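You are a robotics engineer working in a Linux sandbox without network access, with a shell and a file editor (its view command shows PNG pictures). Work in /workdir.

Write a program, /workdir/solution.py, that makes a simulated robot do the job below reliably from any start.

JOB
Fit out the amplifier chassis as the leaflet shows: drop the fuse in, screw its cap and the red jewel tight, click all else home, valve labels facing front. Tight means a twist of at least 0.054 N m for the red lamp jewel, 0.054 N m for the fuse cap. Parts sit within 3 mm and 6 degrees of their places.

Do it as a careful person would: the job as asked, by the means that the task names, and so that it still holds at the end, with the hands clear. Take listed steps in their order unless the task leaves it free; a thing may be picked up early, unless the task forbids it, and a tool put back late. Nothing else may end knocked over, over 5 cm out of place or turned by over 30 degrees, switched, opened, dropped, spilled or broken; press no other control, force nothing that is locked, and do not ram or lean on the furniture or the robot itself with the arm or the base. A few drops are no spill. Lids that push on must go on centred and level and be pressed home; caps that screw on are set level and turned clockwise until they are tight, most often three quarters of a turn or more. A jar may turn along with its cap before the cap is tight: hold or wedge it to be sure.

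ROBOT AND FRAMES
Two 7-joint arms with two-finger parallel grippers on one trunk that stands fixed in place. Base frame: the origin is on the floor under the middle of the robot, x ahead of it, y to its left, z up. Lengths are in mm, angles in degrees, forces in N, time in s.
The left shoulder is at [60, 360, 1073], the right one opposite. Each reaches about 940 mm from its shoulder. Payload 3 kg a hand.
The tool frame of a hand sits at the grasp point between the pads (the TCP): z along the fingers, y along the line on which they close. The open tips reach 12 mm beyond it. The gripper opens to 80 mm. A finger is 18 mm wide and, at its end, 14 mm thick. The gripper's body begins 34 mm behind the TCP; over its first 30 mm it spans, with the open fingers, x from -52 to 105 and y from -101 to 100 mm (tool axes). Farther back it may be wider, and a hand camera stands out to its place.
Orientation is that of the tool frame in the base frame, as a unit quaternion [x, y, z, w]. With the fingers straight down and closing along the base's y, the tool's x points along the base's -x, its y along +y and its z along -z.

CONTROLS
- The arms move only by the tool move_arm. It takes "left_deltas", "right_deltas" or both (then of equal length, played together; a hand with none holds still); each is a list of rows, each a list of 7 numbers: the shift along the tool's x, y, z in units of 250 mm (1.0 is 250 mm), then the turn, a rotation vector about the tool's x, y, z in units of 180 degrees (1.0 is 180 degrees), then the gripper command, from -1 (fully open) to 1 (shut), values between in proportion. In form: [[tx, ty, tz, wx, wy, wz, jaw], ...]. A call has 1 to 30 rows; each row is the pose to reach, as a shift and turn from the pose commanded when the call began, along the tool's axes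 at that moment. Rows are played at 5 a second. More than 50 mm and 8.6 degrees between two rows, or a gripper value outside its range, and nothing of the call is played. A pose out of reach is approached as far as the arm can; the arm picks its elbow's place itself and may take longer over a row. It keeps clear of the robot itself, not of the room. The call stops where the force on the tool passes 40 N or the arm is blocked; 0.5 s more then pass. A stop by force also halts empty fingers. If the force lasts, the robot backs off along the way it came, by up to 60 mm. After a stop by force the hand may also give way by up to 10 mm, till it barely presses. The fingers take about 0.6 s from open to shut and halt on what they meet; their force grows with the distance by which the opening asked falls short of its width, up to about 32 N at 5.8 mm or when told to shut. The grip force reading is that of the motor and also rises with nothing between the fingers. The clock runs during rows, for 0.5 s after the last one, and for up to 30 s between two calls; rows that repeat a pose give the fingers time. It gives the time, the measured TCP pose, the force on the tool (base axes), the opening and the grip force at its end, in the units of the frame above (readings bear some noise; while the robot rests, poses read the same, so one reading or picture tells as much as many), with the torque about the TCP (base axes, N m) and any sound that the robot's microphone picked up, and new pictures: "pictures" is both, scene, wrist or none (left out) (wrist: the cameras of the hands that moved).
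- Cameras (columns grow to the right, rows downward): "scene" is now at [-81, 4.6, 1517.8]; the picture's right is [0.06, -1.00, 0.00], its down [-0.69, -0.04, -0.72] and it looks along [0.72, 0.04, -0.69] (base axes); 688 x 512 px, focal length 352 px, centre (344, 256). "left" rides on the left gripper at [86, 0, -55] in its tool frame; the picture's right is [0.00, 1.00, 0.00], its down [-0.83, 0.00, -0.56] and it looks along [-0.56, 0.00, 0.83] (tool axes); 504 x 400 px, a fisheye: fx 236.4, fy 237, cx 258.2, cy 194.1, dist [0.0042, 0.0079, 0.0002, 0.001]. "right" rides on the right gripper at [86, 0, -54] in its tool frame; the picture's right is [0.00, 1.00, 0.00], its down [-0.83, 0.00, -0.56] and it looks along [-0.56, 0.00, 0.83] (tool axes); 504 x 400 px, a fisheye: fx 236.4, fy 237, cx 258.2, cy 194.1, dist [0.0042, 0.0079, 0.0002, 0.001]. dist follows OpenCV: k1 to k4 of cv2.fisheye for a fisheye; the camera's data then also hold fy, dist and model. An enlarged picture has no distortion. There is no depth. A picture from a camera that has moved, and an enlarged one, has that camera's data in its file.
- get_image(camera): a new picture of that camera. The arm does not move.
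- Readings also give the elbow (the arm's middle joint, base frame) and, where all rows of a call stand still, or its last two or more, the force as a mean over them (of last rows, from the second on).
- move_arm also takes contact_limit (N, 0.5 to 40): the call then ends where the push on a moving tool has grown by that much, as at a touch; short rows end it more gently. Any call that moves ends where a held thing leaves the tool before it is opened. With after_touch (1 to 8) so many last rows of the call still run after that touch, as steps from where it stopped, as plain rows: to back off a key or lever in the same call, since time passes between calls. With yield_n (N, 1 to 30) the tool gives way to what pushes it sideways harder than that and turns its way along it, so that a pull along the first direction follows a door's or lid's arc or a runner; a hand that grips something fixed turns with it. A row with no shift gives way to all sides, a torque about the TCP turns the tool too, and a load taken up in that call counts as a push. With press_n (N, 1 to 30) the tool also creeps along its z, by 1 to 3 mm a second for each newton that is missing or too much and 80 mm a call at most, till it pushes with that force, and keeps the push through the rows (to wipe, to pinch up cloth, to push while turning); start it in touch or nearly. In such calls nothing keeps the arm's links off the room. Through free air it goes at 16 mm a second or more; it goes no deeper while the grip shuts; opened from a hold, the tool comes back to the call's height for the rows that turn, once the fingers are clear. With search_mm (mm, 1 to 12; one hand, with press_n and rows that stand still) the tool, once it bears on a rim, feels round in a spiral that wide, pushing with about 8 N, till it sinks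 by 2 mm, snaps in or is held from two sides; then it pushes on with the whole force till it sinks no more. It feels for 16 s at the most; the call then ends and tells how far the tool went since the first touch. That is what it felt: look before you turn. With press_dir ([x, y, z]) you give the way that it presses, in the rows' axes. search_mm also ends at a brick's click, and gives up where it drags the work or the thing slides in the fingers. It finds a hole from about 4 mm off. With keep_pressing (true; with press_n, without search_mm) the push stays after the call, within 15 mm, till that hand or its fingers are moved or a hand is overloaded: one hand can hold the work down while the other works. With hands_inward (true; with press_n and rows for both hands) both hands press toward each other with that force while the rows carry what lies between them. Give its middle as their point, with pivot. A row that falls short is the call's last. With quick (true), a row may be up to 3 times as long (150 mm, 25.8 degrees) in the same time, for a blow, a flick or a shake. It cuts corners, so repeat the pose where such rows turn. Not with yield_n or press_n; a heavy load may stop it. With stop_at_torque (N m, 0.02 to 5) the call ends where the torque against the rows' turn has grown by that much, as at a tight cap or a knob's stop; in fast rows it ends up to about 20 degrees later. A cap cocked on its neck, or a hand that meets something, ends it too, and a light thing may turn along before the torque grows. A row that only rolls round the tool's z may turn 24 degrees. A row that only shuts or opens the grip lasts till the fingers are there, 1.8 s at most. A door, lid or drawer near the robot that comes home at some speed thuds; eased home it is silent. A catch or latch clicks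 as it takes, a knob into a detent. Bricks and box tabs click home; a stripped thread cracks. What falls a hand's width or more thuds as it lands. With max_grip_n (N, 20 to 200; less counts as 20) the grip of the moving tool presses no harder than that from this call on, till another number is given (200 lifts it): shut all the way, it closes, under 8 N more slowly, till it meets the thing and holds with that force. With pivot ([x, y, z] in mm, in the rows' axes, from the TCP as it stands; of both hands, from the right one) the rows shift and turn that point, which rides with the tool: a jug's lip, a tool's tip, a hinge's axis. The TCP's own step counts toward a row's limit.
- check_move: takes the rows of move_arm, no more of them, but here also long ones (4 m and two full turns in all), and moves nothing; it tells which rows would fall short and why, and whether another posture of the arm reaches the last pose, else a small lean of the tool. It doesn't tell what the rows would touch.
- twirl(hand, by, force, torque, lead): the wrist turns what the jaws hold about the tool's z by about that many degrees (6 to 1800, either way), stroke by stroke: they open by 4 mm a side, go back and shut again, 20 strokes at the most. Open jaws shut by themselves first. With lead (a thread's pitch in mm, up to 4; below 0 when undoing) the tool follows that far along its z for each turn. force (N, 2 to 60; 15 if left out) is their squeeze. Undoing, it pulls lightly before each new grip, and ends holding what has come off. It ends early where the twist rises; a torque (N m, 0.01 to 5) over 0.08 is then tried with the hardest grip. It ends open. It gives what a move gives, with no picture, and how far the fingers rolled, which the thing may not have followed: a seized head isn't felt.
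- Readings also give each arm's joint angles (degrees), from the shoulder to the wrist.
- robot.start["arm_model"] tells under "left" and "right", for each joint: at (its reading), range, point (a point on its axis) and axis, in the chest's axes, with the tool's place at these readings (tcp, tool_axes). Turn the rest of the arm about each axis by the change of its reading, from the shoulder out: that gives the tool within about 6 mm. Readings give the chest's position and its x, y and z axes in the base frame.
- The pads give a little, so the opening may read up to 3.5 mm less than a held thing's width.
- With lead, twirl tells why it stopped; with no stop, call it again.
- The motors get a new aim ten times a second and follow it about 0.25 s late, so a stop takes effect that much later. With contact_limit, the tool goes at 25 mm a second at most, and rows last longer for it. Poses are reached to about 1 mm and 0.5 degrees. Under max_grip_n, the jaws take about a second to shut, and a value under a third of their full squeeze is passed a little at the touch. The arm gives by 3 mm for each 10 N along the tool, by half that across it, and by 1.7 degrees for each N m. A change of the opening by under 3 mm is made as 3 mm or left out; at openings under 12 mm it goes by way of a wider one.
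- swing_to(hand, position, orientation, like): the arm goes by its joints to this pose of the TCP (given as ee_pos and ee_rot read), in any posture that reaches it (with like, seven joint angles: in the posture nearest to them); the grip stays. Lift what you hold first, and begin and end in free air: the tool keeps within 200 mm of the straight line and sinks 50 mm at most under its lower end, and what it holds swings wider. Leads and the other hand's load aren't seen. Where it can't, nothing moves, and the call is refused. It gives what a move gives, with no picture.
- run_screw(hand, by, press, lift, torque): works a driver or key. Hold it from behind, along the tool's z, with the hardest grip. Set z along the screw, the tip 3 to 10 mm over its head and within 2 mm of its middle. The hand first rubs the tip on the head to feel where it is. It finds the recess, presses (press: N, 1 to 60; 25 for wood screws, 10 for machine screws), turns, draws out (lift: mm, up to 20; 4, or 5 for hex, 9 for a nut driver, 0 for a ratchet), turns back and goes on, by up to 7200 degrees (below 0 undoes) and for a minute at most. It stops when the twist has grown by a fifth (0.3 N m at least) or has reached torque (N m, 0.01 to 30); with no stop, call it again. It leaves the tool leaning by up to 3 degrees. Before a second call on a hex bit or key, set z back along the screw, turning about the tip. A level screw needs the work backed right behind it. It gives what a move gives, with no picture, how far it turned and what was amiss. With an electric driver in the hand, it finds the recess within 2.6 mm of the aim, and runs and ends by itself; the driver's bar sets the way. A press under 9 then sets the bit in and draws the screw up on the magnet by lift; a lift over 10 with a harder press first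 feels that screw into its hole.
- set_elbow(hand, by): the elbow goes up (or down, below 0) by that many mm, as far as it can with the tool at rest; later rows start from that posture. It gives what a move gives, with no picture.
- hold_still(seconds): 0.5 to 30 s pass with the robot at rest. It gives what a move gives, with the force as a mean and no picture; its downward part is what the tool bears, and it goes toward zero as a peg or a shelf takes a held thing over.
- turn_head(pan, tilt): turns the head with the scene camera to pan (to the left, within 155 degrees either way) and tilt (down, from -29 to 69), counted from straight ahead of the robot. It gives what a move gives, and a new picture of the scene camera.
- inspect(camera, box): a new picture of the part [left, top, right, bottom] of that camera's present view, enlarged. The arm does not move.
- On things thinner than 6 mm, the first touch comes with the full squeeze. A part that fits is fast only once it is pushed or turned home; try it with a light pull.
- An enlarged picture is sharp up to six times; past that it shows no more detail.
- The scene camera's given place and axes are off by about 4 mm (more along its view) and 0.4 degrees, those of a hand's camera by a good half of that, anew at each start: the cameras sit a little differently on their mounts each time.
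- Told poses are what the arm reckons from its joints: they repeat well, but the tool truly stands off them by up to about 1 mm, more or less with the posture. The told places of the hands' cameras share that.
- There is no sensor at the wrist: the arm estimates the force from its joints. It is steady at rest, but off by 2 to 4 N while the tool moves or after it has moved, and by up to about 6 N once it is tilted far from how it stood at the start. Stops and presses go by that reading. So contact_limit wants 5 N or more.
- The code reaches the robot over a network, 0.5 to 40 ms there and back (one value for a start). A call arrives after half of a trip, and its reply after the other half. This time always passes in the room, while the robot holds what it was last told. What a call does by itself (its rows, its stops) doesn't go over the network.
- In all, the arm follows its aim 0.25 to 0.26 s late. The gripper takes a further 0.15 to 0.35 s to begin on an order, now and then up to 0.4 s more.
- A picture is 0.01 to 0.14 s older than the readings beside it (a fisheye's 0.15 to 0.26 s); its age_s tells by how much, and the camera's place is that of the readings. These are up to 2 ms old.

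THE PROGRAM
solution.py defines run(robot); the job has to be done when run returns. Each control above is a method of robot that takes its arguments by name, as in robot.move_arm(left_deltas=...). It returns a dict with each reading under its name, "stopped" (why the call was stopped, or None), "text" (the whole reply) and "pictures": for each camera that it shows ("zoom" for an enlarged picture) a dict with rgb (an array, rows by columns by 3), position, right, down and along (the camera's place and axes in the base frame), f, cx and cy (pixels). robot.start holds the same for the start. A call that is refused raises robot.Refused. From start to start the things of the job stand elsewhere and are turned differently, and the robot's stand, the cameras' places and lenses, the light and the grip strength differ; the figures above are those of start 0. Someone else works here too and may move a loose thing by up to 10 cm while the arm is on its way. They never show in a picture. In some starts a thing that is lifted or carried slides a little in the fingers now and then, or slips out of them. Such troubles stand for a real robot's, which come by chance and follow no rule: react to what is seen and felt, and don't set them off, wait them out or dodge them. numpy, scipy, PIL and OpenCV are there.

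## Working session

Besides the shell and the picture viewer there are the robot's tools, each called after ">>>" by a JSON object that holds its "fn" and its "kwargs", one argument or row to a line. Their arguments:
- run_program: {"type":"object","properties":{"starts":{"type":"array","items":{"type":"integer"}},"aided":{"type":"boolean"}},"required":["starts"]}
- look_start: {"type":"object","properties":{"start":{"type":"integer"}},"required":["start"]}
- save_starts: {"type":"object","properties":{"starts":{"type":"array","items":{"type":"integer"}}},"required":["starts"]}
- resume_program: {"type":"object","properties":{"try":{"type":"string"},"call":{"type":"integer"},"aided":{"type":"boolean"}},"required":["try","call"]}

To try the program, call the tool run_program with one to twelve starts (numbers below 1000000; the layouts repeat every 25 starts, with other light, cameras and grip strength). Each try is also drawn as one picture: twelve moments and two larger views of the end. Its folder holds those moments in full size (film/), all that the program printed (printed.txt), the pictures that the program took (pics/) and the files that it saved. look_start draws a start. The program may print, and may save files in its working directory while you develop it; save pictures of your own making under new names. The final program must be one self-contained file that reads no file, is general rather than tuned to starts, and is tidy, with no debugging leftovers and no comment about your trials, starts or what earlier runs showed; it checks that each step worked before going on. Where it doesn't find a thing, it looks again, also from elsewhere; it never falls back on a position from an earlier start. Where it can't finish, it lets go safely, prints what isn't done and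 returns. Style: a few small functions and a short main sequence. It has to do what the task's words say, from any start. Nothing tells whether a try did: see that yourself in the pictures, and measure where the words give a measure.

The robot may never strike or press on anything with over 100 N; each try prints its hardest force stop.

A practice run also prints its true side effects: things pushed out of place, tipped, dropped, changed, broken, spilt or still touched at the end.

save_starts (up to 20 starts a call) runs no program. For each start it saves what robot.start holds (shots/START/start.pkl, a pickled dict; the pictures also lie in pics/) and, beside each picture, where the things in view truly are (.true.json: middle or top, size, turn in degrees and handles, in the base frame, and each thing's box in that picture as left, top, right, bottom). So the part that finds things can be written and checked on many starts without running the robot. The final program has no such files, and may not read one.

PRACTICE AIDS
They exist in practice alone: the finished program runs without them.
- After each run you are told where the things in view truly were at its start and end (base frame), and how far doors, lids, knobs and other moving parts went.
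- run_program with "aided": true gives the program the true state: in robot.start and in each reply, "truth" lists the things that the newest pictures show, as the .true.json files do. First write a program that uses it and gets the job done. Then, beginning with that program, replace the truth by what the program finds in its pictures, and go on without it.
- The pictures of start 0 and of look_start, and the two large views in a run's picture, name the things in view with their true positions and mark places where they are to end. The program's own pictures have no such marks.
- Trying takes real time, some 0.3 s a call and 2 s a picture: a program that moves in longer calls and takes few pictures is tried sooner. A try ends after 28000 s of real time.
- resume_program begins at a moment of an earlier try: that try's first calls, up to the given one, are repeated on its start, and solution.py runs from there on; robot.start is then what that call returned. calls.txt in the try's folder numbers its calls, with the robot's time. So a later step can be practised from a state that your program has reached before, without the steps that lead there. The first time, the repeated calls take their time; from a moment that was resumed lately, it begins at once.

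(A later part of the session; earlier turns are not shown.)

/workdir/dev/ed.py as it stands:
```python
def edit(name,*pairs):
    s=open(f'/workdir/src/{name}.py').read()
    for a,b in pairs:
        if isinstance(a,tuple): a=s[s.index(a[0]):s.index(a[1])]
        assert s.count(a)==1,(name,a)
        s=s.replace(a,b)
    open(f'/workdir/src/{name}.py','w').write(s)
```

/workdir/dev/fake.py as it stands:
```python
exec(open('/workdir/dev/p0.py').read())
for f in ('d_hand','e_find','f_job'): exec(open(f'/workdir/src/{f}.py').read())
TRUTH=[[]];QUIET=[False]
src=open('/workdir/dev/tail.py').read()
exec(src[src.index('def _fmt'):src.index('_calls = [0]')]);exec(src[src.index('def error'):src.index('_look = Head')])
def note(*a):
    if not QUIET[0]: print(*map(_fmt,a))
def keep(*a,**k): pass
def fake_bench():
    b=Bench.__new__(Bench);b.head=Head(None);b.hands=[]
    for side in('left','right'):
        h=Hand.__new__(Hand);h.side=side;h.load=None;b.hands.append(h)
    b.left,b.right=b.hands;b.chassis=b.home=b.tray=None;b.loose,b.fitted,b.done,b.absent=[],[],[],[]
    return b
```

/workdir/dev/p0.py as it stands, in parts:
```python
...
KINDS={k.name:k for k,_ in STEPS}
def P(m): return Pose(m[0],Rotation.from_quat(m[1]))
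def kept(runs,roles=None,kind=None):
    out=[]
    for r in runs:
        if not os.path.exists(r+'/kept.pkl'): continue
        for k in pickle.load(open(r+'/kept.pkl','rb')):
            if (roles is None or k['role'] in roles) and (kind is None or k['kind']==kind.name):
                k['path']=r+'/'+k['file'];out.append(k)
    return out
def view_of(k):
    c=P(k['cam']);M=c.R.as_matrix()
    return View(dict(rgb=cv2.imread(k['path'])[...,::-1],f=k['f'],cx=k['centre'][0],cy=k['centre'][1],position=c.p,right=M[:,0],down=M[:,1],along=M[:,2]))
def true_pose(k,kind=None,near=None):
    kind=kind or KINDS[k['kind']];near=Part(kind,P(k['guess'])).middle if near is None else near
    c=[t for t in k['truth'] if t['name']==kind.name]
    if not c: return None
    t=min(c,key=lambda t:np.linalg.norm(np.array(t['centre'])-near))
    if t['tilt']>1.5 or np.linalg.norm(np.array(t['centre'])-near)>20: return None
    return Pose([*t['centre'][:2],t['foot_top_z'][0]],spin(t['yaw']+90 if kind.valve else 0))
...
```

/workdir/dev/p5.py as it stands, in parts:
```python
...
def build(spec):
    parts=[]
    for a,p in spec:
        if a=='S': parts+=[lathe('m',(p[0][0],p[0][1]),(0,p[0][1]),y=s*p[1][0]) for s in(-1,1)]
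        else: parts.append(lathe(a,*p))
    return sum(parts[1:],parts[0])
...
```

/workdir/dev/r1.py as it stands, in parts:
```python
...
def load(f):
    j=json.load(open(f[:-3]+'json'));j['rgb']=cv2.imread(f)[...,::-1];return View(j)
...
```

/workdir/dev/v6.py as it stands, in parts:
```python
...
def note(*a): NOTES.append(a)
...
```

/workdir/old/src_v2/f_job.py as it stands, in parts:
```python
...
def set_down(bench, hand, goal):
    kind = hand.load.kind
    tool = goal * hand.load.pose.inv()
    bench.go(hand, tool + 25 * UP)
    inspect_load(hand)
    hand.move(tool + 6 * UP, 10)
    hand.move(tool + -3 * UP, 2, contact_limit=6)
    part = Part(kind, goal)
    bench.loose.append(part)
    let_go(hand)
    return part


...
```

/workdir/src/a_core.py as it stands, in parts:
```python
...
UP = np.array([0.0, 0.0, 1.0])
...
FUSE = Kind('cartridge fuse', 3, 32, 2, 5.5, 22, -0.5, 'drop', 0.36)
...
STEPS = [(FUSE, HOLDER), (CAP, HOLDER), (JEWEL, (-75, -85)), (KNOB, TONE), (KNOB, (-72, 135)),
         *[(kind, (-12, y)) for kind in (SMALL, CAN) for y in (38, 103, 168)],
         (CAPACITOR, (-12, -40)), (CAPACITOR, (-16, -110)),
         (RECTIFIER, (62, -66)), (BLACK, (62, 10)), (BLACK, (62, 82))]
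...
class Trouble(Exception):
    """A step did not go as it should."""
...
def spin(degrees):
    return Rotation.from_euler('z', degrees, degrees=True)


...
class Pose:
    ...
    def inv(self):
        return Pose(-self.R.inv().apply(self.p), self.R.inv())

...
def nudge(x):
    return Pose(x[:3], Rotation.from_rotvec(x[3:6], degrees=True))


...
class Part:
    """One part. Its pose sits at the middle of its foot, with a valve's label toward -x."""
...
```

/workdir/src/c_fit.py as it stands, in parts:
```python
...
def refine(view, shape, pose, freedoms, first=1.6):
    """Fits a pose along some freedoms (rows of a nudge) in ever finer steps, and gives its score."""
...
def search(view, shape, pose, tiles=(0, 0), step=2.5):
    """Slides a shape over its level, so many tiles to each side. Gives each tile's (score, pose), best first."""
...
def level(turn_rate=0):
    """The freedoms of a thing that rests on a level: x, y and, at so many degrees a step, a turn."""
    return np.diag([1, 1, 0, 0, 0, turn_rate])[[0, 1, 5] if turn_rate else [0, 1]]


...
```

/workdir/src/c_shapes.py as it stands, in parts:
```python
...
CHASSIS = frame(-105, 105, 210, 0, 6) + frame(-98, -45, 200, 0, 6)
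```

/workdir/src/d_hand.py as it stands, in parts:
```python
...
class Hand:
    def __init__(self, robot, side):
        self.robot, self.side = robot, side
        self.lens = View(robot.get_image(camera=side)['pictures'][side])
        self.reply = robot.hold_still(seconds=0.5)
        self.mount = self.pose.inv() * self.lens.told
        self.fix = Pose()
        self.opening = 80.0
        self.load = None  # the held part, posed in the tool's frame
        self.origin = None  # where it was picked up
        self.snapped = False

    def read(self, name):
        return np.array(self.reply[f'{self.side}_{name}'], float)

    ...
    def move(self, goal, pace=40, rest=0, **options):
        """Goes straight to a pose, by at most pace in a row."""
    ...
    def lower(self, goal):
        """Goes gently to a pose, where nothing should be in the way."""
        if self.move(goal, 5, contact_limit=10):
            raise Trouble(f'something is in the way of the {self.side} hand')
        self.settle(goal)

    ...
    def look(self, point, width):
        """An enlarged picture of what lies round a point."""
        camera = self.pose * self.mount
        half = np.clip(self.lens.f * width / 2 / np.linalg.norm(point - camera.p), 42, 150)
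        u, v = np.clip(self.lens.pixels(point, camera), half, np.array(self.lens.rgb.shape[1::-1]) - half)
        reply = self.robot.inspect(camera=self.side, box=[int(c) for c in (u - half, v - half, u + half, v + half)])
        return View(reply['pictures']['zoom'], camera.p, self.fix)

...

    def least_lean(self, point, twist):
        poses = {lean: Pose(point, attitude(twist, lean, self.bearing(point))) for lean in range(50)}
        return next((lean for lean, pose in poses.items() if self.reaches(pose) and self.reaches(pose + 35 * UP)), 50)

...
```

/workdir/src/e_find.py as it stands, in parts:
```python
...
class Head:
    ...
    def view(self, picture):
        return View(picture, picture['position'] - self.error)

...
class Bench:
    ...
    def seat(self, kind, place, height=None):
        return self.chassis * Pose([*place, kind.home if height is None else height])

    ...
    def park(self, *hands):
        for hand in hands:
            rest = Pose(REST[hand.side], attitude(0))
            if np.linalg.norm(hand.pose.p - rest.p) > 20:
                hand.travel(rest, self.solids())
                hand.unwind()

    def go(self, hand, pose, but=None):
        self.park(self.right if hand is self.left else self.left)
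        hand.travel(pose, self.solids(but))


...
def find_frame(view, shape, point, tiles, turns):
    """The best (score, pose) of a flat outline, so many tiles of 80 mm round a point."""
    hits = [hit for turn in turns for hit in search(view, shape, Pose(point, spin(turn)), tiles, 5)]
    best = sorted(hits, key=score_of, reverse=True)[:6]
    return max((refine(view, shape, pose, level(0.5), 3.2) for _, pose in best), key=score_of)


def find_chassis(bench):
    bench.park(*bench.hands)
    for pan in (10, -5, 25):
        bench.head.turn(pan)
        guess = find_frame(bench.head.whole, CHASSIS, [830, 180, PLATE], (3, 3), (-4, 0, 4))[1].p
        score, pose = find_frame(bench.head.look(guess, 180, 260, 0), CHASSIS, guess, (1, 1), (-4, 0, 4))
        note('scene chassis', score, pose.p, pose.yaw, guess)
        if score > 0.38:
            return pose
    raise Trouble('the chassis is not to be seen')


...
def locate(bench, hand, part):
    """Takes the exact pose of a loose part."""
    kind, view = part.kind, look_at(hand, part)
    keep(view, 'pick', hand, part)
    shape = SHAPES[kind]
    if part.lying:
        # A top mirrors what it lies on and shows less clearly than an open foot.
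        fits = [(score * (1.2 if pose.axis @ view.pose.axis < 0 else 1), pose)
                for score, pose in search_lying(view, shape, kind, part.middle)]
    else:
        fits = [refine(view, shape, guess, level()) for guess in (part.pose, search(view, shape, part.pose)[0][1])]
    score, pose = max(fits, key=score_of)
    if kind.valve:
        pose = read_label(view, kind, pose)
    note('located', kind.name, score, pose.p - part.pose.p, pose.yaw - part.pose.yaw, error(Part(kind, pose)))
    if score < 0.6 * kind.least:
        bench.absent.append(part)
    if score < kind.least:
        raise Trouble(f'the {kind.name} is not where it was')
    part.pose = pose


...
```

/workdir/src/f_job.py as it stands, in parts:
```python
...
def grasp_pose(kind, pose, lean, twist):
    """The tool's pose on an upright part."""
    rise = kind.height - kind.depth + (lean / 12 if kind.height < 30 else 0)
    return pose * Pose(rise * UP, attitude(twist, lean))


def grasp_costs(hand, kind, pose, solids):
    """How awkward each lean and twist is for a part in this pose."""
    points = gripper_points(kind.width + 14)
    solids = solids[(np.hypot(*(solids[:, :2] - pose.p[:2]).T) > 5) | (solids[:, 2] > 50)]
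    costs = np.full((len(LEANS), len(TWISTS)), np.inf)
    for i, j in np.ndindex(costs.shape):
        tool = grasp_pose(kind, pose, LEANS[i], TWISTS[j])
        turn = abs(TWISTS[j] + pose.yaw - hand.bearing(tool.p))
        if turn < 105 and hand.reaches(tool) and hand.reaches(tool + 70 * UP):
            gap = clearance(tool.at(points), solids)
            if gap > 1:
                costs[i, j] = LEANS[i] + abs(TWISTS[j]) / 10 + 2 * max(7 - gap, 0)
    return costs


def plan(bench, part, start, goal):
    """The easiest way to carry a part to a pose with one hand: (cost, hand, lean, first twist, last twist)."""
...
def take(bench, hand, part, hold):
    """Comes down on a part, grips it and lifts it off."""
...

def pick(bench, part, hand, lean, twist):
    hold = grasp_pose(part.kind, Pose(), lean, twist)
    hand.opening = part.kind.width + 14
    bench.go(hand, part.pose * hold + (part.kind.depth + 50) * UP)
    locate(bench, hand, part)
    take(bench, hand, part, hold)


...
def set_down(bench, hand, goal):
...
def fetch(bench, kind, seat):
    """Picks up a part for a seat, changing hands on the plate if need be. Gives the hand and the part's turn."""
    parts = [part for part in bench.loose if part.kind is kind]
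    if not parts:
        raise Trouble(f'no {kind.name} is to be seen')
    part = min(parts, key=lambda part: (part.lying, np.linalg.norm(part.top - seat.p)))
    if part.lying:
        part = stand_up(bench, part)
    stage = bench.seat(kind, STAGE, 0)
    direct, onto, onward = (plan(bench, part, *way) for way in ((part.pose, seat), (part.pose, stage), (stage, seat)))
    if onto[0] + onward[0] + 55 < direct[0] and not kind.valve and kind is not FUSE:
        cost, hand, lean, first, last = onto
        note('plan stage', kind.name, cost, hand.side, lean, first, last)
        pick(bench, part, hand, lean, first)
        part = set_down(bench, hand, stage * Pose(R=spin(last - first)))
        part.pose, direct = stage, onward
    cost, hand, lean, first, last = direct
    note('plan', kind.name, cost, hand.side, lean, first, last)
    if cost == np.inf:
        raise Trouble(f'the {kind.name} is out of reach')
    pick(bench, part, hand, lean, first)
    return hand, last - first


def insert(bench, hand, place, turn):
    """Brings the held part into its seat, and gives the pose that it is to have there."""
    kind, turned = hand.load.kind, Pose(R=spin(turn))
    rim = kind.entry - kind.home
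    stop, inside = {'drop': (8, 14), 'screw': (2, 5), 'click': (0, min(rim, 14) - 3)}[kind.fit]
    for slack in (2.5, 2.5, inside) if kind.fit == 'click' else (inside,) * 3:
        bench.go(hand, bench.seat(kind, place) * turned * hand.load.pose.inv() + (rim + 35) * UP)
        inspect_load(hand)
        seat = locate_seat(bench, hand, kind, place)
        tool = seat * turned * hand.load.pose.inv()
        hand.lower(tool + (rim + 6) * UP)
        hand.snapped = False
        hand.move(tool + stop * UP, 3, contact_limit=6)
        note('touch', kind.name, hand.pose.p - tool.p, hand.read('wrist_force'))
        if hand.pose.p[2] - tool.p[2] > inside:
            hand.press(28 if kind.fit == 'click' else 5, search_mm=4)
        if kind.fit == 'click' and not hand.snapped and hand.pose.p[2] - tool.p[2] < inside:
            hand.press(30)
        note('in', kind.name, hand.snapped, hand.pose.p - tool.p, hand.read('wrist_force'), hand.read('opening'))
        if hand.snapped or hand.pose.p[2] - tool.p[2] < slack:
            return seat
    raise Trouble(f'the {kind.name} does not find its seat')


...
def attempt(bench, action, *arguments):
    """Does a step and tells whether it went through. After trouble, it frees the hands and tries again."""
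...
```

```bash
cd /workdir && export OMP_NUM_THREADS=1 && python3 - <<'EOF'
exec(open('dev/ed.py').read())
edit('e_find',("""def find_chassis(bench):
    bench.park(*bench.hands)
""","""def find_chassis(bench):
    \"\"\"The chassis' pose as the head sees it. Its size in the picture corrects the camera's distance.\"\"\"
    bench.park(*bench.hands)
"""),
("""        score, pose = find_frame(bench.head.look(guess, 180, 260, 0), CHASSIS, guess, (1, 1), (-4, 0, 4))
        note('scene chassis', score, pose.p, pose.yaw, guess)
        if score > 0.38:
            return pose
""","""        view = bench.head.look(guess, 180, 260, 0)
        score, pose = find_frame(view, CHASSIS, guess, (1, 1), (-4, 0, 4))
        note('scene chassis', score, pose.p, pose.yaw, guess)
        if score > 0.38:
            sight = pose.p - view.pose.p
            seen = refine(view, CHASSIS, pose, [*level(0.3), np.r_[2 * sight / sight[2], 0, 0, 0]])[1]
            bench.head.error += seen.p - pose.p
            return pose
"""),
("""        fits = [refine(view, shape, guess, level()) for guess in (part.pose, search(view, shape, part.pose)[0][1])]
""","""        fits = [refine(view, shape, guess, level()) for _, guess in search(view, shape, part.pose, (1, 1), 1)[:4]]
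"""))
edit('d_hand',("""        self.snapped = False

""","""        self.blocked = []  # poses that it could not get down to
        self.snapped = False

"""),
("""        if self.move(goal, 5, contact_limit=10):
""","""        if self.move(goal, 5, contact_limit=10):
            self.blocked.append(goal)
"""),
("""    def least_lean(""","""    def foiled(self, pose):
        \"\"\"How often the hand was blocked on its way down to a pose like this.\"\"\"
        return sum(np.hypot(*(pose.p - tried.p)[:2]) < 10 and (pose.R.inv() * tried.R).magnitude() < 0.2
                   for tried in self.blocked)

    def least_lean("""))
edit('f_job',("""+ 2 * max(7 - gap, 0)
""","""+ 2 * max(7 - gap, 0) + 30 * hand.foiled(tool)
"""),
("""def pick(bench, part, hand, lean, twist):
    hold = grasp_pose(part.kind, Pose(), lean, twist)
    hand.opening = part.kind.width + 14
    bench.go(hand, part.pose * hold + (part.kind.depth + 50) * UP)
    locate(bench, hand, part)
    take(bench, hand, part, hold)
""","""def pick(bench, part, goal):
    \"\"\"Picks up an upright part so that it can be brought to a pose. Gives the hand and the part's turn on the way.\"\"\"
    for _ in range(2):
        believed = part.pose
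        cost, hand, lean, first, last = plan(bench, part, believed, goal)
        note('plan', part.kind.name, cost, hand.side, lean, first, last)
        if cost == np.inf:
            raise Trouble(f'the {part.kind.name} is out of reach')
        hold = grasp_pose(part.kind, Pose(), lean, first)
        hand.opening = part.kind.width + 14
        bench.go(hand, believed * hold + (part.kind.depth + 50) * UP)
        locate(bench, hand, part)
        if np.linalg.norm(part.pose.p - believed.p) < 4:
            break
    take(bench, hand, part, hold)
    return hand, Pose(R=spin(last - first))
"""),
("""    \"\"\"Picks up a part for a seat, changing hands on the plate if need be. Gives the hand and the part's turn.\"\"\"
""","""    \"\"\"Picks up the nearest part for a seat, changing hands on the plate if need be.\"\"\"
"""),
("""    direct, onto, onward = (plan(bench, part, *way) for way in ((part.pose, seat), (part.pose, stage), (stage, seat)))
    if onto[0] + onward[0] + 55 < direct[0] and not kind.valve and kind is not FUSE:
        cost, hand, lean, first, last = onto
        note('plan stage', kind.name, cost, hand.side, lean, first, last)
        pick(bench, part, hand, lean, first)
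        part = set_down(bench, hand, stage * Pose(R=spin(last - first)))
        part.pose, direct = stage, onward
    cost, hand, lean, first, last = direct
    note('plan', kind.name, cost, hand.side, lean, first, last)
    if cost == np.inf:
        raise Trouble(f'the {kind.name} is out of reach')
    pick(bench, part, hand, lean, first)
    return hand, last - first
""","""    ways = (part.pose, seat), (part.pose, stage), (stage, seat)
    direct, onto, onward = (plan(bench, part, *way)[0] for way in ways)
    if onto + onward + 55 < direct and not kind.valve and kind is not FUSE:
        hand, turn = pick(bench, part, stage)
        part = set_down(bench, hand, stage * turn)
        part.pose = stage
    return pick(bench, part, seat)
"""),
("""    kind, turned = hand.load.kind, Pose(R=spin(turn))
    rim""","""    kind = hand.load.kind
    rim"""),
("""bench.seat(kind, place) * turned * hand""","""bench.seat(kind, place) * turn * hand"""),
("""tool = seat * turned * hand""","""tool = seat * turn * hand"""))
EOF
sed -i 's/h.side=side;h.load=None;/h.side=side;h.load=None;h.blocked=[];/' dev/fake.py
grep -n "" runs/046_start121/notes.txt | sed -n '/#5[5-9][0-9]/,/#6[4-9][0-9]/p' | cut -c1-260 | head -30; cat dev/v6.py
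```

```text
158:#550 held  0.47 0.54 [-0 0.8 -0.2] (err [0.7 0.6 0.2] 0 -0.00)
159:#556 plan screening can 0.00 left 0 0 0
160:#562 unwound right [-6.1 -27.8 0.1 145.2 0.2 62.8 -6] [450 -400.1 1080.2][153.4 179.7 153.5]
161:#567 located screening can 0.47 [-0.5 -0.6 0] 0.00 (err [-0.6 -0.1 0.5] 0 -0.00)
162:#571 grip screening can left [29.2] [0.8 -0.9 0.1]
163:#578 held  0.39 0.45 [-0 0.6 0.4] (err [-0.3 -0.4 1.1] 0 -0.00)
164:#579 seat 0.36 [0.4 0.4 0]
165:#582 touch screening can [-0.9 0 2.2] [1.3 0.2 0.5]
166:#583    > move_arm heard: snap
167:#583 in screening can True [-0.7 0.3 0.7] [-13.6 3.2 31] [29.2]
168:#586 proud screening can 0.46 [-0 0.2 -0.2] (err [0.3 -0.6 -0.2] 0 -0.00)
169:#586 plan stage screening can 0.00 right 0 0 0
170:#595 located screening can 0.44 [-3.8 2.8 0] 0.00 (err [1 0.8 0] 0 -0.00)
171:#601    > move_arm stopped in row 1 (right hand): the force on the tool passed its limit at 40 N (the readings are from after the stop)
172:#601 TROUBLE stopped in row 1 (right hand): the force on the tool passed its limit at 40 N (the readings are from after the stop); the commanded pose is now the measured one [450 599.9 1079.9] [790.1 -191.9 792.7]
173:#611 scene chassis 0.62 [740.4 219.4 795.5] 2.40 [740.9 221.5 795.5]
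174:#620 tray 0.41 [779.4 -131.7 752] 4.50
175:#628    found blue smoothing capacitor 2.16 [851.5 -86.4 746] 0.00 False (err [2.5 -1.4 0.8] 0 -0.00)
176:#628    found blue smoothing capacitor 2.02 [858 -166.6 746] 0.00 False (err [3 -1.6 0.8] 0 -0.00)
177:#628    found rectifier valve 1.78 [791.2 513.2 748] 2.27 False (err [-2.8 -0.8 0.5] 0 0.27)
178:#628    found screening can 1.77 [795 -193.7 746] 0.00 False (err [4 -1.7 0] 0 -0.00)
179:#628    found black based valve 1.64 [786.8 636.3 748] 0.61 False (err [-3.2 -0.7 0.2] 0 -1.39)
180:#628    found black based valve 1.51 [789.5 574.6 748] -0.61 False (err [-2.5 -0.4 0.2] 0 -2.61)
181:#628 survey 6 ()
182:#628 plan stage screening can 0.00 right 0 0 0
183:#633 located screening can 0.43 [-3.6 2.4 0] 0.00 (err [0.4 0.8 0] 0 -0.00)
184:#637 grip screening can right [28.6] [-1.5 -1.5 0.1]
185:#644 held  0.46 0.55 [-0 0.2 -0.2] (err [0.3 0.3 0.2] 0 -0.00)
exec(open('/workdir/dev/fake.py').read())
import sys
from collections import defaultdict
runs=sorted(glob.glob('runs/040_start*')+glob.glob('runs/039_start*')+glob.glob('runs/037_start*')+glob.glob('runs/038_start*'))
NOTES=[]
def note(*a): NOTES.append(a)
def keep(*a,**k): pass
def error(p): return None
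class H: pass
class B: absent=[]
for kind in [KINDS[a] for a in sys.argv[1:]]:
  R=defaultdict(list)
  for k in kept(runs,['pick','held','done'],kind):
    v=view_of(k);g=P(k['guess']);h=H();h.pose=P(k['tool']);h.look=lambda *a:v
    c=[t for t in k['truth'] if t['name']==kind.name]
    if not c: continue
    t=min(c,key=lambda t:np.linalg.norm(t['centre']-Part(kind,g).middle))
    if np.linalg.norm(t['centre']-Part(kind,g).middle)>20: continue
    if k['role']=='pick':
        p=Part(kind,g)
        try: locate(B,h,p)
        except Trouble: pass
        s=NOTES[-1][2];s2=0
    elif k['role']=='held':
        h.load=Part(kind,h.pose.inv()*g);inspect_load(h);p=Part(kind,h.pose*h.load.pose);s,s2=NOTES[-1][2:4]
    else:
        z=standing_proud(h,kind,g);p=Part(kind,g+z*UP);s=NOTES[-1][2];s2=0
    e=[*(p.middle-t['centre']),p.pose.yaw-t['yaw']-90,s,s2/s,np.degrees(np.arccos(min(p.pose.axis[2],1)))-t['tilt']]
    R[k['role']].append(e)
    if (abs(e[3])>2 and k['role']!='done') or max(map(abs,e[:3]))>1.9 or abs(e[6])>2: print(k['path'],np.round(e,2).tolist())
  for r,E in R.items():
    E=np.array(E);print(kind.name,r,len(E),'mean',E.mean(0).round(2).tolist(),'sd',E.std(0).round(2).tolist(),'min score',E[:,4].min().round(2),'max tipped',E[:,5].max().round(2))
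```

```bash
cd /workdir && export OMP_NUM_THREADS=1 && python3 - <<'EOF'
import pickle
L=pickle.load(open('runs/046_start121/log.pkl','rb'))
for n,name,kw,r in L:
    if 595<=n<=604: print(n,name,kw,r.get('time_s'),r.get('right_ee_pos'),r.get('right_wrist_force'),r.get('right_wrist_torque'),r.get('right_opening'),r.get('right_grip_force'),r.get('right_joint angles'))
EOF
cat > dev/x4.py <<'EOF'
exec(open('/workdir/dev/fake.py').read())
from collections import defaultdict
NOTES=[]
def note(*a): NOTES.append(a)
def error(p): return None
class H: pass
class B: absent=[]
R=defaultdict(list); rng=np.random.default_rng(0)
for k in kept(sorted(glob.glob('runs/046_start*')),['pick']):
    kind=KINDS[k['kind']]; g=P(k['guess'])
    if Part(kind,g).lying: continue
    tp=true_pose(k)
    if tp is None or len(R[kind.name])>=30: continue
    v=view_of(k);h=H();h.look=lambda *a:v
    p=Part(kind,Pose([*tp.p[:2],g.p[2]],g.R)+np.r_[rng.uniform(-12,12,2),0])
    try: locate(B,h,p)
    except Trouble: pass
    e=[*(p.pose.p-tp.p)[:2],(p.pose.yaw-tp.yaw)*kind.valve,NOTES[-1][2]]; R[kind.name].append(e)
    if max(map(abs,e[:3]))>2 or e[3]<kind.least: print(k['path'],kind.name,np.round(e,2).tolist())
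for r,E in R.items():
    E=np.array(E);print(r,len(E),'mean',E.mean(0).round(2).tolist(),'sd',E.std(0).round(2).tolist(),'min score',E[:,3].min().round(2))
EOF
time python3 dev/x4.py
```

```text
595 inspect {'camera': 'right', 'box': [180, 106, 336, 263]} None None None None None None None
596 move_arm {} 1016.1 [789.7, -193.2, 827.9] [-1.1, -0.9, 0.1] [0.21, -0.25, 0.12] 43.2 0.1 [8.5, 53.5, 6.2, 73.0, -5.9, 54.0, 15.9]
597 move_arm {'contact_limit': 10} 1018.2 [790.7, -193.3, 791.9] [-2.4, -1.6, 0.0] [0.22, -0.34, 0.1] 43.2 0.1 [9.0, 57.5, 5.6, 71.3, -6.4, 51.7, 15.7]
598 move_arm {} 1019.4 [789.5, -193.4, 792.0] [-1.4, -1.7, -0.6] [0.17, -0.22, 0.01] 43.2 0.0 [9.0, 56.9, 5.5, 72.5, -6.4, 50.5, 16.3]
599 move_arm {} 1020.5 [790.9, -193.5, 792.0] [-1.1, -1.7, -0.6] [0.14, -0.14, 0.04] 43.2 0.1 [8.7, 57.4, 5.9, 71.4, -6.0, 51.5, 15.8]
600 move_arm {} 1021.6 [789.4, -192.5, 791.9] [-0.3, -2.3, 0.0] [0.23, -0.01, 0.01] 43.2 0.1 [8.7, 57.2, 5.9, 71.8, -6.1, 51.4, 15.5]
601 move_arm {} 1022.7 [790.1, -191.9, 792.7] [-1.3, -3.4, 1.3] [0.33, -0.13, -0.03] 28.6 38.2 [8.8, 57.3, 5.9, 71.4, -6.2, 51.7, 15.6]
602 hold_still {'seconds': 1} 1024.2 [790.1, -191.9, 792.7] [-1.0, -2.3, 0.1] [0.35, -0.12, -0.02] 28.6 37.8 [8.7, 57.3, 5.9, 71.5, -6.1, 51.6, 15.5]
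603 hold_still {'seconds': 1} 1025.8 [790.1, -191.9, 792.7] [-1.2, -2.8, -0.1] [0.38, -0.14, 0.0] 28.6 38.2 [8.7, 57.3, 5.9, 71.5, -6.1, 51.6, 15.5]
604 move_arm {} 1027.3 [790.1, -191.9, 792.6] [-1.0, -2.5, -0.3] [0.36, -0.12, 0.01] 38.4 0.1 [8.7, 57.3, 5.9, 71.5, -6.1, 51.6, 15.5]
cartridge fuse 14 mean [0.45, 0.15, 0.0, 0.49] sd [0.37, 0.49, 0.0, 0.01] min score 0.47
fuse cap 11 mean [-0.16, -0.04, 0.0, 0.67] sd [0.68, 0.58, 0.0, 0.05] min score 0.6
red lamp jewel 12 mean [0.15, 0.38, 0.0, 0.39] sd [0.48, 0.62, 0.0, 0.03] min score 0.34
amplifier knob 28 mean [0.31, 0.25, 0.0, 0.63] sd [0.41, 0.57, 0.0, 0.06] min score 0.54
small valve 30 mean [-0.19, 0.18, -0.2, 0.55] sd [0.43, 0.57, 0.69, 0.03] min score 0.5
screening can 30 mean [-0.04, 0.14, 0.0, 0.45] sd [0.6, 0.54, 0.0, 0.03] min score 0.39
blue smoothing capacitor 30 mean [-0.03, 0.17, 0.0, 0.69] sd [0.5, 0.35, 0.0, 0.03] min score 0.63
rectifier valve 12 mean [0.64, 0.07, -0.56, 0.36] sd [0.47, 0.71, 0.6, 0.02] min score 0.33
black based valve 24 mean [-0.18, 0.26, -0.41, 0.4] sd [0.45, 0.61, 0.74, 0.04] min score 0.34
real	0m24.409s
user	0m23.452s
sys	0m0.686s
```

```bash
cd /workdir && grep -l dev_run dev/*.py; ls -t dev/*.py | head -30 | tr '\n' ' '; f=$(grep -l dev_run $(ls -t dev/*.py) | grep -v tail | head -2); for x in $f; do echo "== $x"; cat $x; done; cat dev/build.sh; grep -n "calibrated\|#[0-9]* chassis" runs/046_start114/notes.txt runs/046_start167/notes.txt | cut -c1-170; grep -n "" runs/046_start167/notes.txt | sed -n '/#6[5-9][0-9]/,/#76[0-9]/p' | cut -c1-200
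```

```text
dev/lying1.py
dev/only_back.py
dev/only_survey.py
dev/push1.py
dev/push2.py
dev/push3.py
dev/push4.py
dev/push5.py
dev/push6.py
dev/push7.py
dev/tail.py
dev/v7.py
dev/w4.py
dev/w6.py
dev/x4.py dev/fake.py dev/x3.py dev/x2.py dev/x1.py dev/w6.py dev/w5.py dev/w4.py dev/n2c.py dev/w3.py dev/w2.py dev/m2.py dev/final.py dev/w1.py dev/v9.py dev/v8.py dev/v7.py dev/v6.py dev/v5.py dev/v4.py dev/v3.py dev/v2.py dev/v1.py dev/ed.py dev/u11.py dev/u10.py dev/u9.py dev/u8.py dev/u7.py dev/u6.py == dev/w6.py

def dev_run(robot):
    bench = Bench(robot); hand = bench.right; hand.opening = 0
    bench.chassis = Pose([732, 171, PLATE])
    print(hand.read('joint angles'))
    try: bench.park(hand)
    except Trouble as t: print(t)
    print(_fmt(hand.pose), hand.read('joint angles'), hand.read('elbow'), hand.reply['text'][-600:])
    h = bench.left
    h.reply = robot.swing_to(hand='left', position=list(REST['left']), orientation=[0, 1, 0, 0], like=POSTURE['left'])
    print(_fmt(h.pose), h.read('joint angles'))
== dev/w4.py

def dev_run(robot):
    r = robot.start
    print({k: v for k, v in r.items() if k.startswith('right') or k in ('stopped', 'text')})
    bench = Bench(robot); hand = bench.right; hand.opening = 0
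    print(_fmt(hand.pose))
    for lean in (24, 32):
      for tw in (0, 16, 32):
        for z in (0, 50, 100):
            goal = grasp_pose(CAPACITOR, Pose([722, 131, PLATE + z]), lean, tw)
            s = hand.pose.inv() * goal
            r = robot.check_move(right_deltas=[[*(s.p / 250), *(s.R.as_rotvec() / np.pi), 1]])
            arm = goal.at(0, 0, -207) - SHOULDER['right']
            print(lean, tw, z, round(np.hypot(arm @ goal.axis, np.linalg.norm(np.cross(arm, goal.axis)) - 88)), r['text'][:200].replace('\n', ' | '))
#!/bin/bash
cd /workdir
cat src/a_core.py src/b_view.py src/c_shapes.py src/c_fit.py src/d_hand.py src/e_find.py src/f_job.py dev/tail.py $1 > solution.py
python3 -m pyflakes solution.py 2>/dev/null; python3 -c "import solution"
runs/046_start114/notes.txt:3:#19 chassis [868.2 170.2 795.5] -0.36
runs/046_start114/notes.txt:5:#33 chassis [833.9 173.8 795.5] 4.91
runs/046_start114/notes.txt:7:#48 chassis [815.3 169.9 795.5] 0.07
runs/046_start114/notes.txt:9:#61 chassis [785.4 173.3 795.5] 4.78
runs/046_start114/notes.txt:11:#74 chassis [767.1 169.8 795.5] -0.08
runs/046_start114/notes.txt:13:#90 chassis [743.6 173 795.5] 3.80
runs/046_start114/notes.txt:15:#105 chassis [728.2 170.4 795.5] -0.35
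runs/046_start114/notes.txt:16:#115 calibrated left 3 [0.7 0.1 -1.3 -0.1 -0 -0.2 1.1 0.8 0.2] [729.3 171.2 795.5] -0.11
runs/046_start114/notes.txt:18:#133 calibrated right 3 [2.9 -1.4 1.6 -0.1 0.2 0 -0.3 -0.2 0.4] [729 171 795.5] 0.27
runs/046_start167/notes.txt:3:#16 chassis [920.6 169.3 795.5] -0.01
runs/046_start167/notes.txt:5:#30 chassis [892.1 172.3 795.5] 4.88
runs/046_start167/notes.txt:7:#46 chassis [873.1 169.2 795.5] 0.09
runs/046_start167/notes.txt:9:#60 chassis [845.1 172.1 795.5] 4.92
runs/046_start167/notes.txt:11:#75 chassis [826.2 168.9 795.5] 0.01
runs/046_start167/notes.txt:13:#90 chassis [797.8 171.8 795.5] 4.81
runs/046_start167/notes.txt:15:#105 chassis [780.7 169.7 795.5] 0.23
runs/046_start167/notes.txt:17:#121 chassis [753.5 172.9 795.5] 4.66
runs/046_start167/notes.txt:19:#135 chassis [735.3 169.8 795.5] -0.19
runs/046_start167/notes.txt:20:#145 calibrated left 3 [-0.5 -1.9 -0.9 -0.1 0 0 -0.9 1 0] [734.4 170.8 795.5] -0.19
runs/046_start167/notes.txt:22:#162 calibrated right 3 [0.7 2.1 -1.9 0.3 -0.2 -0.1 0.3 -0.4 -0] [734.7 170.4 795.5] -0.20
177:#650 plan screening can 0.00 left 0 0 0
178:#656 unwound right [-5.2 -27.8 -0.6 145.3 -0.3 62.6 -5.4] [450.3 -399.6 1080][-0.2 180 0]
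179:#662 located screening can 0.48 [-1.2 0.2 0] 0.00 (err [-0.1 0.1 0.5] 0 -0.00)
180:#668 grip screening can left [29.4] [-0.9 0.3 1.5]
181:#673 held  0.48 0.50 [0 0 0] (err [-0.1 0.7 0.7] 0 -0.00)
182:#674 seat 0.34 [0 -0.4 0]
183:#679 touch screening can [-0.1 0 1.7] [-0.5 0.8 0.4]
184:#680    > move_arm heard: snap
185:#680 in screening can True [0.1 0.1 0.2] [-10.6 1.9 29.9] [29.4]
186:#683 proud screening can 0.45 [0 0.2 0.4] (err [-0.1 -0.3 0.4] 0 -0.00)
187:#683 plan blue smoothing capacitor 64.00 right 32 0 0
188:#688 unwound left [-32 -15.8 0.3 134.6 0.4 61.1 -31.7] [450 600.2 1080][-44.9 179.7 -45.1]
189:#694 located blue smoothing capacitor 0.71 [-1.6 -0.8 0] 0.00 (err [1.1 0.1 0.8] 0 -0.00)
190:#700 grip blue smoothing capacitor right [35] [0 -3.1 -0.6]
191:#708 held  0.61 0.62 [0 0.2 0.2] (err [0.1 0.7 0.5] 0 -0.00)
192:#709 seat 0.37 [-0.2 -0.4 0]
193:#712 touch blue smoothing capacitor [0.8 0.2 5.5] [0.3 -4.4 1.4]
194:#713    > move_arm heard: snap
195:#713 in blue smoothing capacitor True [0.6 0.4 -0.2] [-5.9 -9.7 29] [35]
196:#716 proud blue smoothing capacitor 0.43 [0 0.4 0.2] (err [0.2 -0.1 0.5] 0 -0.00)
197:#716 plan blue smoothing capacitor 48.00 right 24 0 0
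198:#721 located blue smoothing capacitor 0.73 [-2 -0.8 0] 0.00 (err [1 0 0.8] 0 -0.00)
199:#725 grip blue smoothing capacitor right [35] [-0.8 -2.2 0.2]
200:#727    > move_arm stopped in row 3 (right hand): the held thing left the tool
201:#727 TROUBLE stopped in row 3 (right hand): the held thing left the tool; the commanded pose is now the measured one [450 600.2 1080] [888.5 -211.5 931.1]
202:#738 scene chassis 0.58 [734.6 170.8 795.5] 0.00 [733.7 174.1 795.5]
203:#748 tray 0.58 [813.8 -171.6 752] 1.10
204:#756    found rectifier valve 1.79 [815.1 449.3 748] -4.55 False (err [-0.9 0.3 0.5] 0 0.45)
205:#756    found black based valve 1.73 [824.3 573 748] -4.24 False (err [-1.7 1 0.2] 0 0.76)
206:#756    found black based valve 1.58 [820.1 511.1 748] -5.45 False (err [-0.9 1.1 0.2] 0 -0.45)
207:#756    found blue smoothing capacitor 2.55 [886.2 -189.1 763.5] 53.13 True (err [2.4 1.7 -0.5] 90 0.00)
208:#756 survey 4 ()
209:#762 located blue smoothing capacitor 0.89 [-3.4 -1.4 0] 0.00 (err [-0.6 0.4 -0.5] 90 0.00)
```

```bash
cd /workdir && cat > dev/res.py <<'EOF'
# usage: res.py run "python expr for the fitted steps" [steps expr]  -> dev/extra.py, builds
import re,sys,os
txt=open(f'runs/{sys.argv[1]}/notes.txt').read()
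f=lambda s:[float(x) for x in s.split()]
cal={m[1]:m for m in re.finditer(r'calibrated (\w+) \d \[(.*?)\] \[(.*?)\] (\S+)',txt)}
h=re.search(r'#\d+ chassis \[(.*?)\] (\S+)',txt)
open('dev/extra.py','w').write(f'''
def dev_run(robot):
    bench = Bench(robot)
    bench.home = Pose({f(h[1])}, spin({h[2]})); bench.chassis = Pose({f(cal['right'][3])}, spin({cal['right'][4]}))
    bench.left.fix, bench.right.fix = nudge(np.array({f(cal['left'][2])})), nudge(np.array({f(cal['right'][2])}))
    bench.fitted = list({sys.argv[2]}); bench.done = list(bench.fitted)
    attempt(bench, free_hands)
    for step in {sys.argv[3] if len(sys.argv)>3 else 'STEPS'}:
        if step not in bench.fitted: attempt(bench, fit, *step)
    attempt(bench, free_hands)
    print([k.name for k, p in STEPS if (k, p) not in bench.done])
''')
os.system('dev/build.sh dev/extra.py')
EOF
python3 dev/res.py 046_start114 "STEPS[:12]" "STEPS[12:13]"; grep -n "TROUBLE" runs/046_start114/notes.txt | head -2 | cut -c1-200; sed -n 795,800p runs/046_start114/calls.txt
```

```text
157:#542 TROUBLE stopped in row 1 (right hand): the held thing left the tool; the commanded pose is now the measured one [450.1 600 1080.5] [767.5 -180.2 829.6]
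200:#699 TROUBLE stopped in row 3 (right hand): the held thing left the tool; the commanded pose is now the measured one [450.1 600.2 1080] [834.2 -140.4 915.9]
795 1355.1 s move_arm
796 1357.3 s move_arm
797 1359.0 s move_arm
798 1359.0 s inspect
799 1360.7 s hold_still
800 1362.2 s hold_still
```

>>> {"fn": "resume_program", "kwargs": {
  "try": "046_start114",
  "call": 798,
  "aided": true
}}

```text
start 114: the program ran to its end; ended at 1709 s after 234 calls; force stops 0; side effects: kit chassis was pushed out of place; picture: runs/047_start114/film.png
truly, at the start (base frame, mm): small valve middle [696.0, 568.0, 776.0], turned -84.0 degrees; small valve middle [702.0, 506.0, 776.0], turned -84.0 degrees; small valve middle [709.0, 445.0, 776.0], turned -84.0 degrees; black based valve middle [780.0, 577.0, 802.0], turned -84.0 degrees; black based valve middle [787.0, 515.0, 802.0], turned -84.0 degrees; rectifier valve middle [793.0, 453.0, 808.0], turned -84.0 degrees; screening can middle [768.0, -116.0, 776.0], turned -90.0 degrees; screening can middle [769.0, -180.0, 776.0], turned -90.0 degrees; screening can middle [769.0, -244.0, 776.0], turned -90.0 degrees; blue smoothing capacitor middle [835.0, -140.0, 777.0], turned -90.0 degrees; blue smoothing capacitor middle [836.0, -220.0, 777.0], turned -90.0 degrees; amplifier knob middle [675.0, -113.0, 754.0], turned -90.0 degrees; amplifier knob middle [720.0, -158.0, 754.0], turned -90.0 degrees; red lamp jewel middle [673.0, -185.0, 758.0], turned -90.0 degrees; fuse cap middle [721.0, -210.0, 758.0], turned -90.0 degrees; chassis parts tray middle [761.0, -180.0, 749.0], turned -90.0 degrees
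truly, at the end (base frame, mm): black based valve middle [780.0, 577.0, 802.0], turned -84.0 degrees; black based valve middle [787.0, 515.0, 802.0], turned -84.0 degrees; rectifier valve middle [793.0, 453.0, 808.0], turned -84.0 degrees; screening can middle [718.0, 209.0, 827.0], turned -122.0 degrees; screening can middle [718.0, 274.0, 827.0], turned -84.0 degrees; screening can middle [718.0, 339.0, 827.0], turned -90.0 degrees; blue smoothing capacitor middle [730.0, -201.0, 777.0], turned 35.0 degrees; blue smoothing capacitor middle [718.0, 131.0, 827.0], turned -58.0 degrees; amplifier knob middle [658.0, 239.0, 806.0], turned -90.0 degrees; amplifier knob middle [658.0, 306.0, 806.0], turned -74.0 degrees; red lamp jewel middle [655.0, 86.0, 810.0], turned -88.0 degrees; fuse cap middle [662.0, 3.0, 819.0], turned -84.0 degrees; chassis parts tray middle [761.0, -180.0, 749.0], turned -89.0 degrees; hand microphone middle [483.0, 620.0, 774.0], turned 94.0 degrees; pick dish middle [280.0, 620.0, 765.0], turned 90.0 degrees; plectrum middle [278.0, 604.0, 760.0], turned -52.0 degrees
truly, parts that move: cassette winder crank turns from 0 (shut) to 360 (open) degrees: -0 at the start, -0 to -0 on the way, -0 at the end
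Trouble: the right hand falls short of its goal
Trouble: the right hand does not get to its goal
Trouble: the right hand does not get to its goal
Trouble: the right hand does not get to its goal
Trouble: the right hand falls short of its goal
Trouble: the right hand falls short of its goal
['blue smoothing capacitor', 'rectifier valve', 'black based valve', 'black based valve']
```

```bash
cd /workdir && cut -c1-260 runs/047_start114/notes.txt | grep -v "found\|scene chassis\|tray" | head -70
```

```text
#74 survey 4 ()
#82 located blue smoothing capacitor 0.82 [2.8 -3.3 0] 0.00 (err [-1.6 -1.1 0.5] 90 0.00)
#82 raising 15 9.01 [853 -168.2 772.4][7.3 171 180] [750.2 -198.7 772.5][-180 180 0]
#89 grip blue smoothing capacitor right [63.1] [1.2 0.3 0.6]
#103 located blue smoothing capacitor 0.84 [-1.2 0 0] 90.00 (err [-2 -0.7 -0.5] 90 -0.00)
#103 raising 15 14.40 [749 -216.4 766.5][90 158 -0] [730.2 -201.9 795.5][90 112 -180]
#110 grip blue smoothing capacitor right [33.8] [1.3 -0.4 -0.2]
#118 held SLID 0.76 0.76 [1.2 6 -0.2] (err [0.1 1.1 0.2] 3 -0.00)
#124 plan blue smoothing capacitor 0.00 right 0 0 0
#125    > move_arm right hand out of reach, approached as far as the arm can: row 13 (row 13: joint 7 at its end (1 is at the shoulder); short by 1.0 mm and 8.0 degrees)
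#126    > move_arm right hand out of reach, approached as far as the arm can: row 1 (row 1: joint 7 at its end (1 is at the shoulder); short by 1.0 mm and 7.0 degrees)
#127    > move_arm right hand out of reach, approached as far as the arm can: row 1 (row 1: joint 7 at its end (1 is at the shoulder); short by 0.0 mm and 7.0 degrees)
#128 located blue smoothing capacitor 0.58 [-0.7 -3.5 0] 0.00 (err [-0.5 -1.4 0.8] 0 -0.00)
#129    > move_arm right hand out of reach, approached as far as the arm can: row 1 (row 1: joint 7 at its end (1 is at the shoulder); short by 2.0 mm and 7.0 degrees)
#130    > move_arm right hand out of reach, approached as far as the arm can: row 1 (row 1: joint 7 at its end (1 is at the shoulder); short by 4.0 mm and 5.0 degrees)
#131    > move_arm right hand out of reach, approached as far as the arm can: row 1 (row 1: joint 7 at its end (1 is at the shoulder); short by 5.0 mm and 5.0 degrees)
#132    > move_arm right hand out of reach, approached as far as the arm can: row 5 (row 5: joint 6 at its end (1 is at the shoulder); short by 5.0 mm and 6.0 degrees)
#133    > move_arm right hand out of reach, approached as far as the arm can: row 1 (row 1: joint 5, 6 at its end (1 is at the shoulder); short by 5.0 mm and 6.0 degrees)
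#133 unsettled right [729.5 -202.4 791.5][90 180 0] [727.9 -201.3 830.8][19.4 154.1 -112] [4.2 55.7 15.8 67.4 163.2 -33 71] [362.9 -315 1185.8]
#133 TROUBLE the right hand falls short of its goal [450.4 600 1080.3] [727.9 -201.3 830.8]
#137    > move_arm right hand out of reach, approached as far as the arm can: row 2 (row 2: joint 5, 6 at its end (1 is at the shoulder); short by 13.0 mm and 0.0 degrees)
#139    > move_arm right hand out of reach, approached as far as the arm can: row 4 (row 4: joint 5, 6 at its end (1 is at the shoulder); short by 12.0 mm and 4.0 degrees)
#140    > move_arm right hand out of reach, approached as far as the arm can: row 2 (row 2: joint 5, 6 at its end (1 is at the shoulder); short by 23.0 mm and 8.0 degrees)
#141    > move_arm right hand out of reach, approached as far as the arm can: row 1 (row 1: joint 5, 6 at its end (1 is at the shoulder); short by 11.0 mm and 4.0 degrees)
#142    > move_arm right hand out of reach, approached as far as the arm can: row 1 (row 1: joint 5, 6, 7 at its end (1 is at the shoulder); short by 12.0 mm and 4.0 degrees)
#143    > move_arm right hand out of reach, approached as far as the arm can: row 1 (row 1: joint 5, 6, 7 at its end (1 is at the shoulder); short by 15.0 mm and 6.0 degrees)
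#144    > move_arm right hand out of reach, approached as far as the arm can: row 1 (row 1: joint 5, 6, 7 at its end (1 is at the shoulder); short by 22.0 mm and 7.0 degrees)
#145    > move_arm right hand out of reach, approached as far as the arm can: row 1 (row 1: joint 5, 6, 7 at its end (1 is at the shoulder); short by 22.0 mm and 7.0 degrees)
#146    > move_arm right hand out of reach, approached as far as the arm can: row 1 (row 1: joint 5, 6, 7 at its end (1 is at the shoulder); short by 22.0 mm and 7.0 degrees)
#147    > move_arm right hand out of reach, approached as far as the arm can: row 1 (row 1: joint 5, 6, 7 at its end (1 is at the shoulder); short by 22.0 mm and 7.0 degrees)
#148    > move_arm right hand out of reach, approached as far as the arm can: row 1 (row 1: joint 5, 6, 7 at its end (1 is at the shoulder); short by 22.0 mm and 7.0 degrees)
#149    > move_arm right hand out of reach, approached as far as the arm can: row 1 (row 1: joint 5, 6, 7 at its end (1 is at the shoulder); short by 22.0 mm and 7.0 degrees)
#150    > move_arm right hand out of reach, approached as far as the arm can: row 1 (row 1: joint 5, 6, 7 at its end (1 is at the shoulder); short by 22.0 mm and 7.0 degrees)
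#151    > move_arm right hand out of reach, approached as far as the arm can: row 1 (row 1: joint 5, 6, 7 at its end (1 is at the shoulder); short by 22.0 mm and 7.0 degrees)
#152    > move_arm right hand out of reach, approached as far as the arm can: row 1 (row 1: joint 5, 6, 7 at its end (1 is at the shoulder); short by 22.0 mm and 7.0 degrees)
#153    > move_arm right hand out of reach, approached as far as the arm can: row 1 (row 1: joint 5, 6, 7 at its end (1 is at the shoulder); short by 22.0 mm and 7.0 degrees)
#154    > move_arm right hand out of reach, approached as far as the arm can: row 1 (row 1: joint 5, 6, 7 at its end (1 is at the shoulder); short by 22.0 mm and 7.0 degrees)
#154 TROUBLE the right hand does not get to its goal [451.5 599.8 1081] [628.9 -270.6 930]
#158    > move_arm right hand out of reach, approached as far as the arm can: row 2 (row 2: joint 5, 6, 7 at its end (1 is at the shoulder); short by 14.0 mm and 1.0 degrees)
#159    > move_arm right hand out of reach, approached as far as the arm can: row 1 (row 1: joint 5, 6, 7 at its end (1 is at the shoulder); short by 22.0 mm and 7.0 degrees)
#160    > move_arm right hand out of reach, approached as far as the arm can: row 1 (row 1: joint 5, 6, 7 at its end (1 is at the shoulder); short by 22.0 mm and 7.0 degrees)
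#161    > move_arm right hand out of reach, approached as far as the arm can: row 1 (row 1: joint 5, 6, 7 at its end (1 is at the shoulder); short by 22.0 mm and 7.0 degrees)
#162    > move_arm right hand out of reach, approached as far as the arm can: row 1 (row 1: joint 5, 6, 7 at its end (1 is at the shoulder); short by 22.0 mm and 7.0 degrees)
#163    > move_arm right hand out of reach, approached as far as the arm can: row 1 (row 1: joint 5, 6, 7 at its end (1 is at the shoulder); short by 22.0 mm and 7.0 degrees)
#164    > move_arm right hand out of reach, approached as far as the arm can: row 1 (row 1: joint 5, 6, 7 at its end (1 is at the shoulder); short by 22.0 mm and 7.0 degrees)
#165    > move_arm right hand out of reach, approached as far as the arm can: row 1 (row 1: joint 5, 6, 7 at its end (1 is at the shoulder); short by 22.0 mm and 7.0 degrees)
#166    > move_arm right hand out of reach, approached as far as the arm can: row 1 (row 1: joint 5, 6, 7 at its end (1 is at the shoulder); short by 22.0 mm and 7.0 degrees)
#167    > move_arm right hand out of reach, approached as far as the arm can: row 1 (row 1: joint 5, 6, 7 at its end (1 is at the shoulder); short by 22.0 mm and 7.0 degrees)
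#168    > move_arm right hand out of reach, approached as far as the arm can: row 1 (row 1: joint 5, 6, 7 at its end (1 is at the shoulder); short by 22.0 mm and 7.0 degrees)
#169    > move_arm right hand out of reach, approached as far as the arm can: row 1 (row 1: joint 5, 6, 7 at its end (1 is at the shoulder); short by 22.0 mm and 7.0 degrees)
#170    > move_arm right hand out of reach, approached as far as the arm can: row 1 (row 1: joint 5, 6, 7 at its end (1 is at the shoulder); short by 22.0 mm and 7.0 degrees)
#171    > move_arm right hand out of reach, approached as far as the arm can: row 1 (row 1: joint 5, 6, 7 at its end (1 is at the shoulder); short by 22.0 mm and 7.0 degrees)
#172    > move_arm right hand out of reach, approached as far as the arm can: row 1 (row 1: joint 5, 6, 7 at its end (1 is at the shoulder); short by 22.0 mm and 7.0 degrees)
#173    > move_arm right hand out of reach, approached as far as the arm can: row 1 (row 1: joint 5, 6, 7 at its end (1 is at the shoulder); short by 22.0 mm and 7.0 degrees)
#174    > move_arm right hand out of reach, approached as far as the arm can: row 1 (row 1: joint 5, 6, 7 at its end (1 is at the shoulder); short by 22.0 mm and 7.0 degrees)
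#174 TROUBLE the right hand does not get to its goal [451.5 599.8 1081] [627.4 -270.7 940]
#178    > move_arm right hand out of reach, approached as far as the arm can: row 1 (row 1: joint 5, 6, 7 at its end (1 is at the shoulder); short by 9.0 mm and 0.0 degrees)
#179    > move_arm right hand out of reach, approached as far as the arm can: row 1 (row 1: joint 5, 6, 7 at its end (1 is at the shoulder); short by 20.0 mm and 7.0 degrees)
#180    > move_arm right hand out of reach, approached as far as the arm can: row 1 (row 1: joint 5, 6, 7 at its end (1 is at the shoulder); short by 21.0 mm and 7.0 degrees)
#181    > move_arm right hand out of reach, approached as far as the arm can: row 1 (row 1: joint 5, 6, 7 at its end (1 is at the shoulder); short by 21.0 mm and 7.0 degrees)
#182    > move_arm right hand out of reach, approached as far as the arm can: row 1 (row 1: joint 5, 6, 7 at its end (1 is at the shoulder); short by 21.0 mm and 7.0 degrees)
#183    > move_arm right hand out of reach, approached as far as the arm can: row 1 (row 1: joint 5, 6, 7 at its end (1 is at the shoulder); short by 21.0 mm and 7.0 degrees)
#184    > move_arm right hand out of reach, approached as far as the arm can: row 1 (row 1: joint 5, 6, 7 at its end (1 is at the shoulder); short by 21.0 mm and 7.0 degrees)
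#185    > move_arm right hand out of reach, approached as far as the arm can: row 1 (row 1: joint 5, 6, 7 at its end (1 is at the shoulder); short by 21.0 mm and 7.0 degrees)
#186    > move_arm right hand out of reach, approached as far as the arm can: row 1 (row 1: joint 5, 6, 7 at its end (1 is at the shoulder); short by 21.0 mm and 7.0 degrees)
#190    > move_arm right hand out of reach, approached as far as the arm can: row 1 (row 1: joint 5, 6, 7 at its end (1 is at the shoulder); short by 9.0 mm and 0.0 degrees)
#191    > move_arm right hand out of reach, approached as far as the arm can: row 1 (row 1: joint 5, 6, 7 at its end (1 is at the shoulder); short by 21.0 mm and 7.0 degrees)
#192    > move_arm right hand out of reach, approached as far as the arm can: row 1 (row 1: joint 5, 6, 7 at its end (1 is at the shoulder); short by 21.0 mm and 7.0 degrees)
#193    > move_arm right hand out of reach, approached as far as the arm can: row 1 (row 1: joint 5, 6, 7 at its end (1 is at the shoulder); short by 21.0 mm and 7.0 degrees)
#194    > move_arm right hand out of reach, approached as far as the arm can: row 1 (row 1: joint 5, 6, 7 at its end (1 is at the shoulder); short by 21.0 mm and 7.0 degrees)
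```

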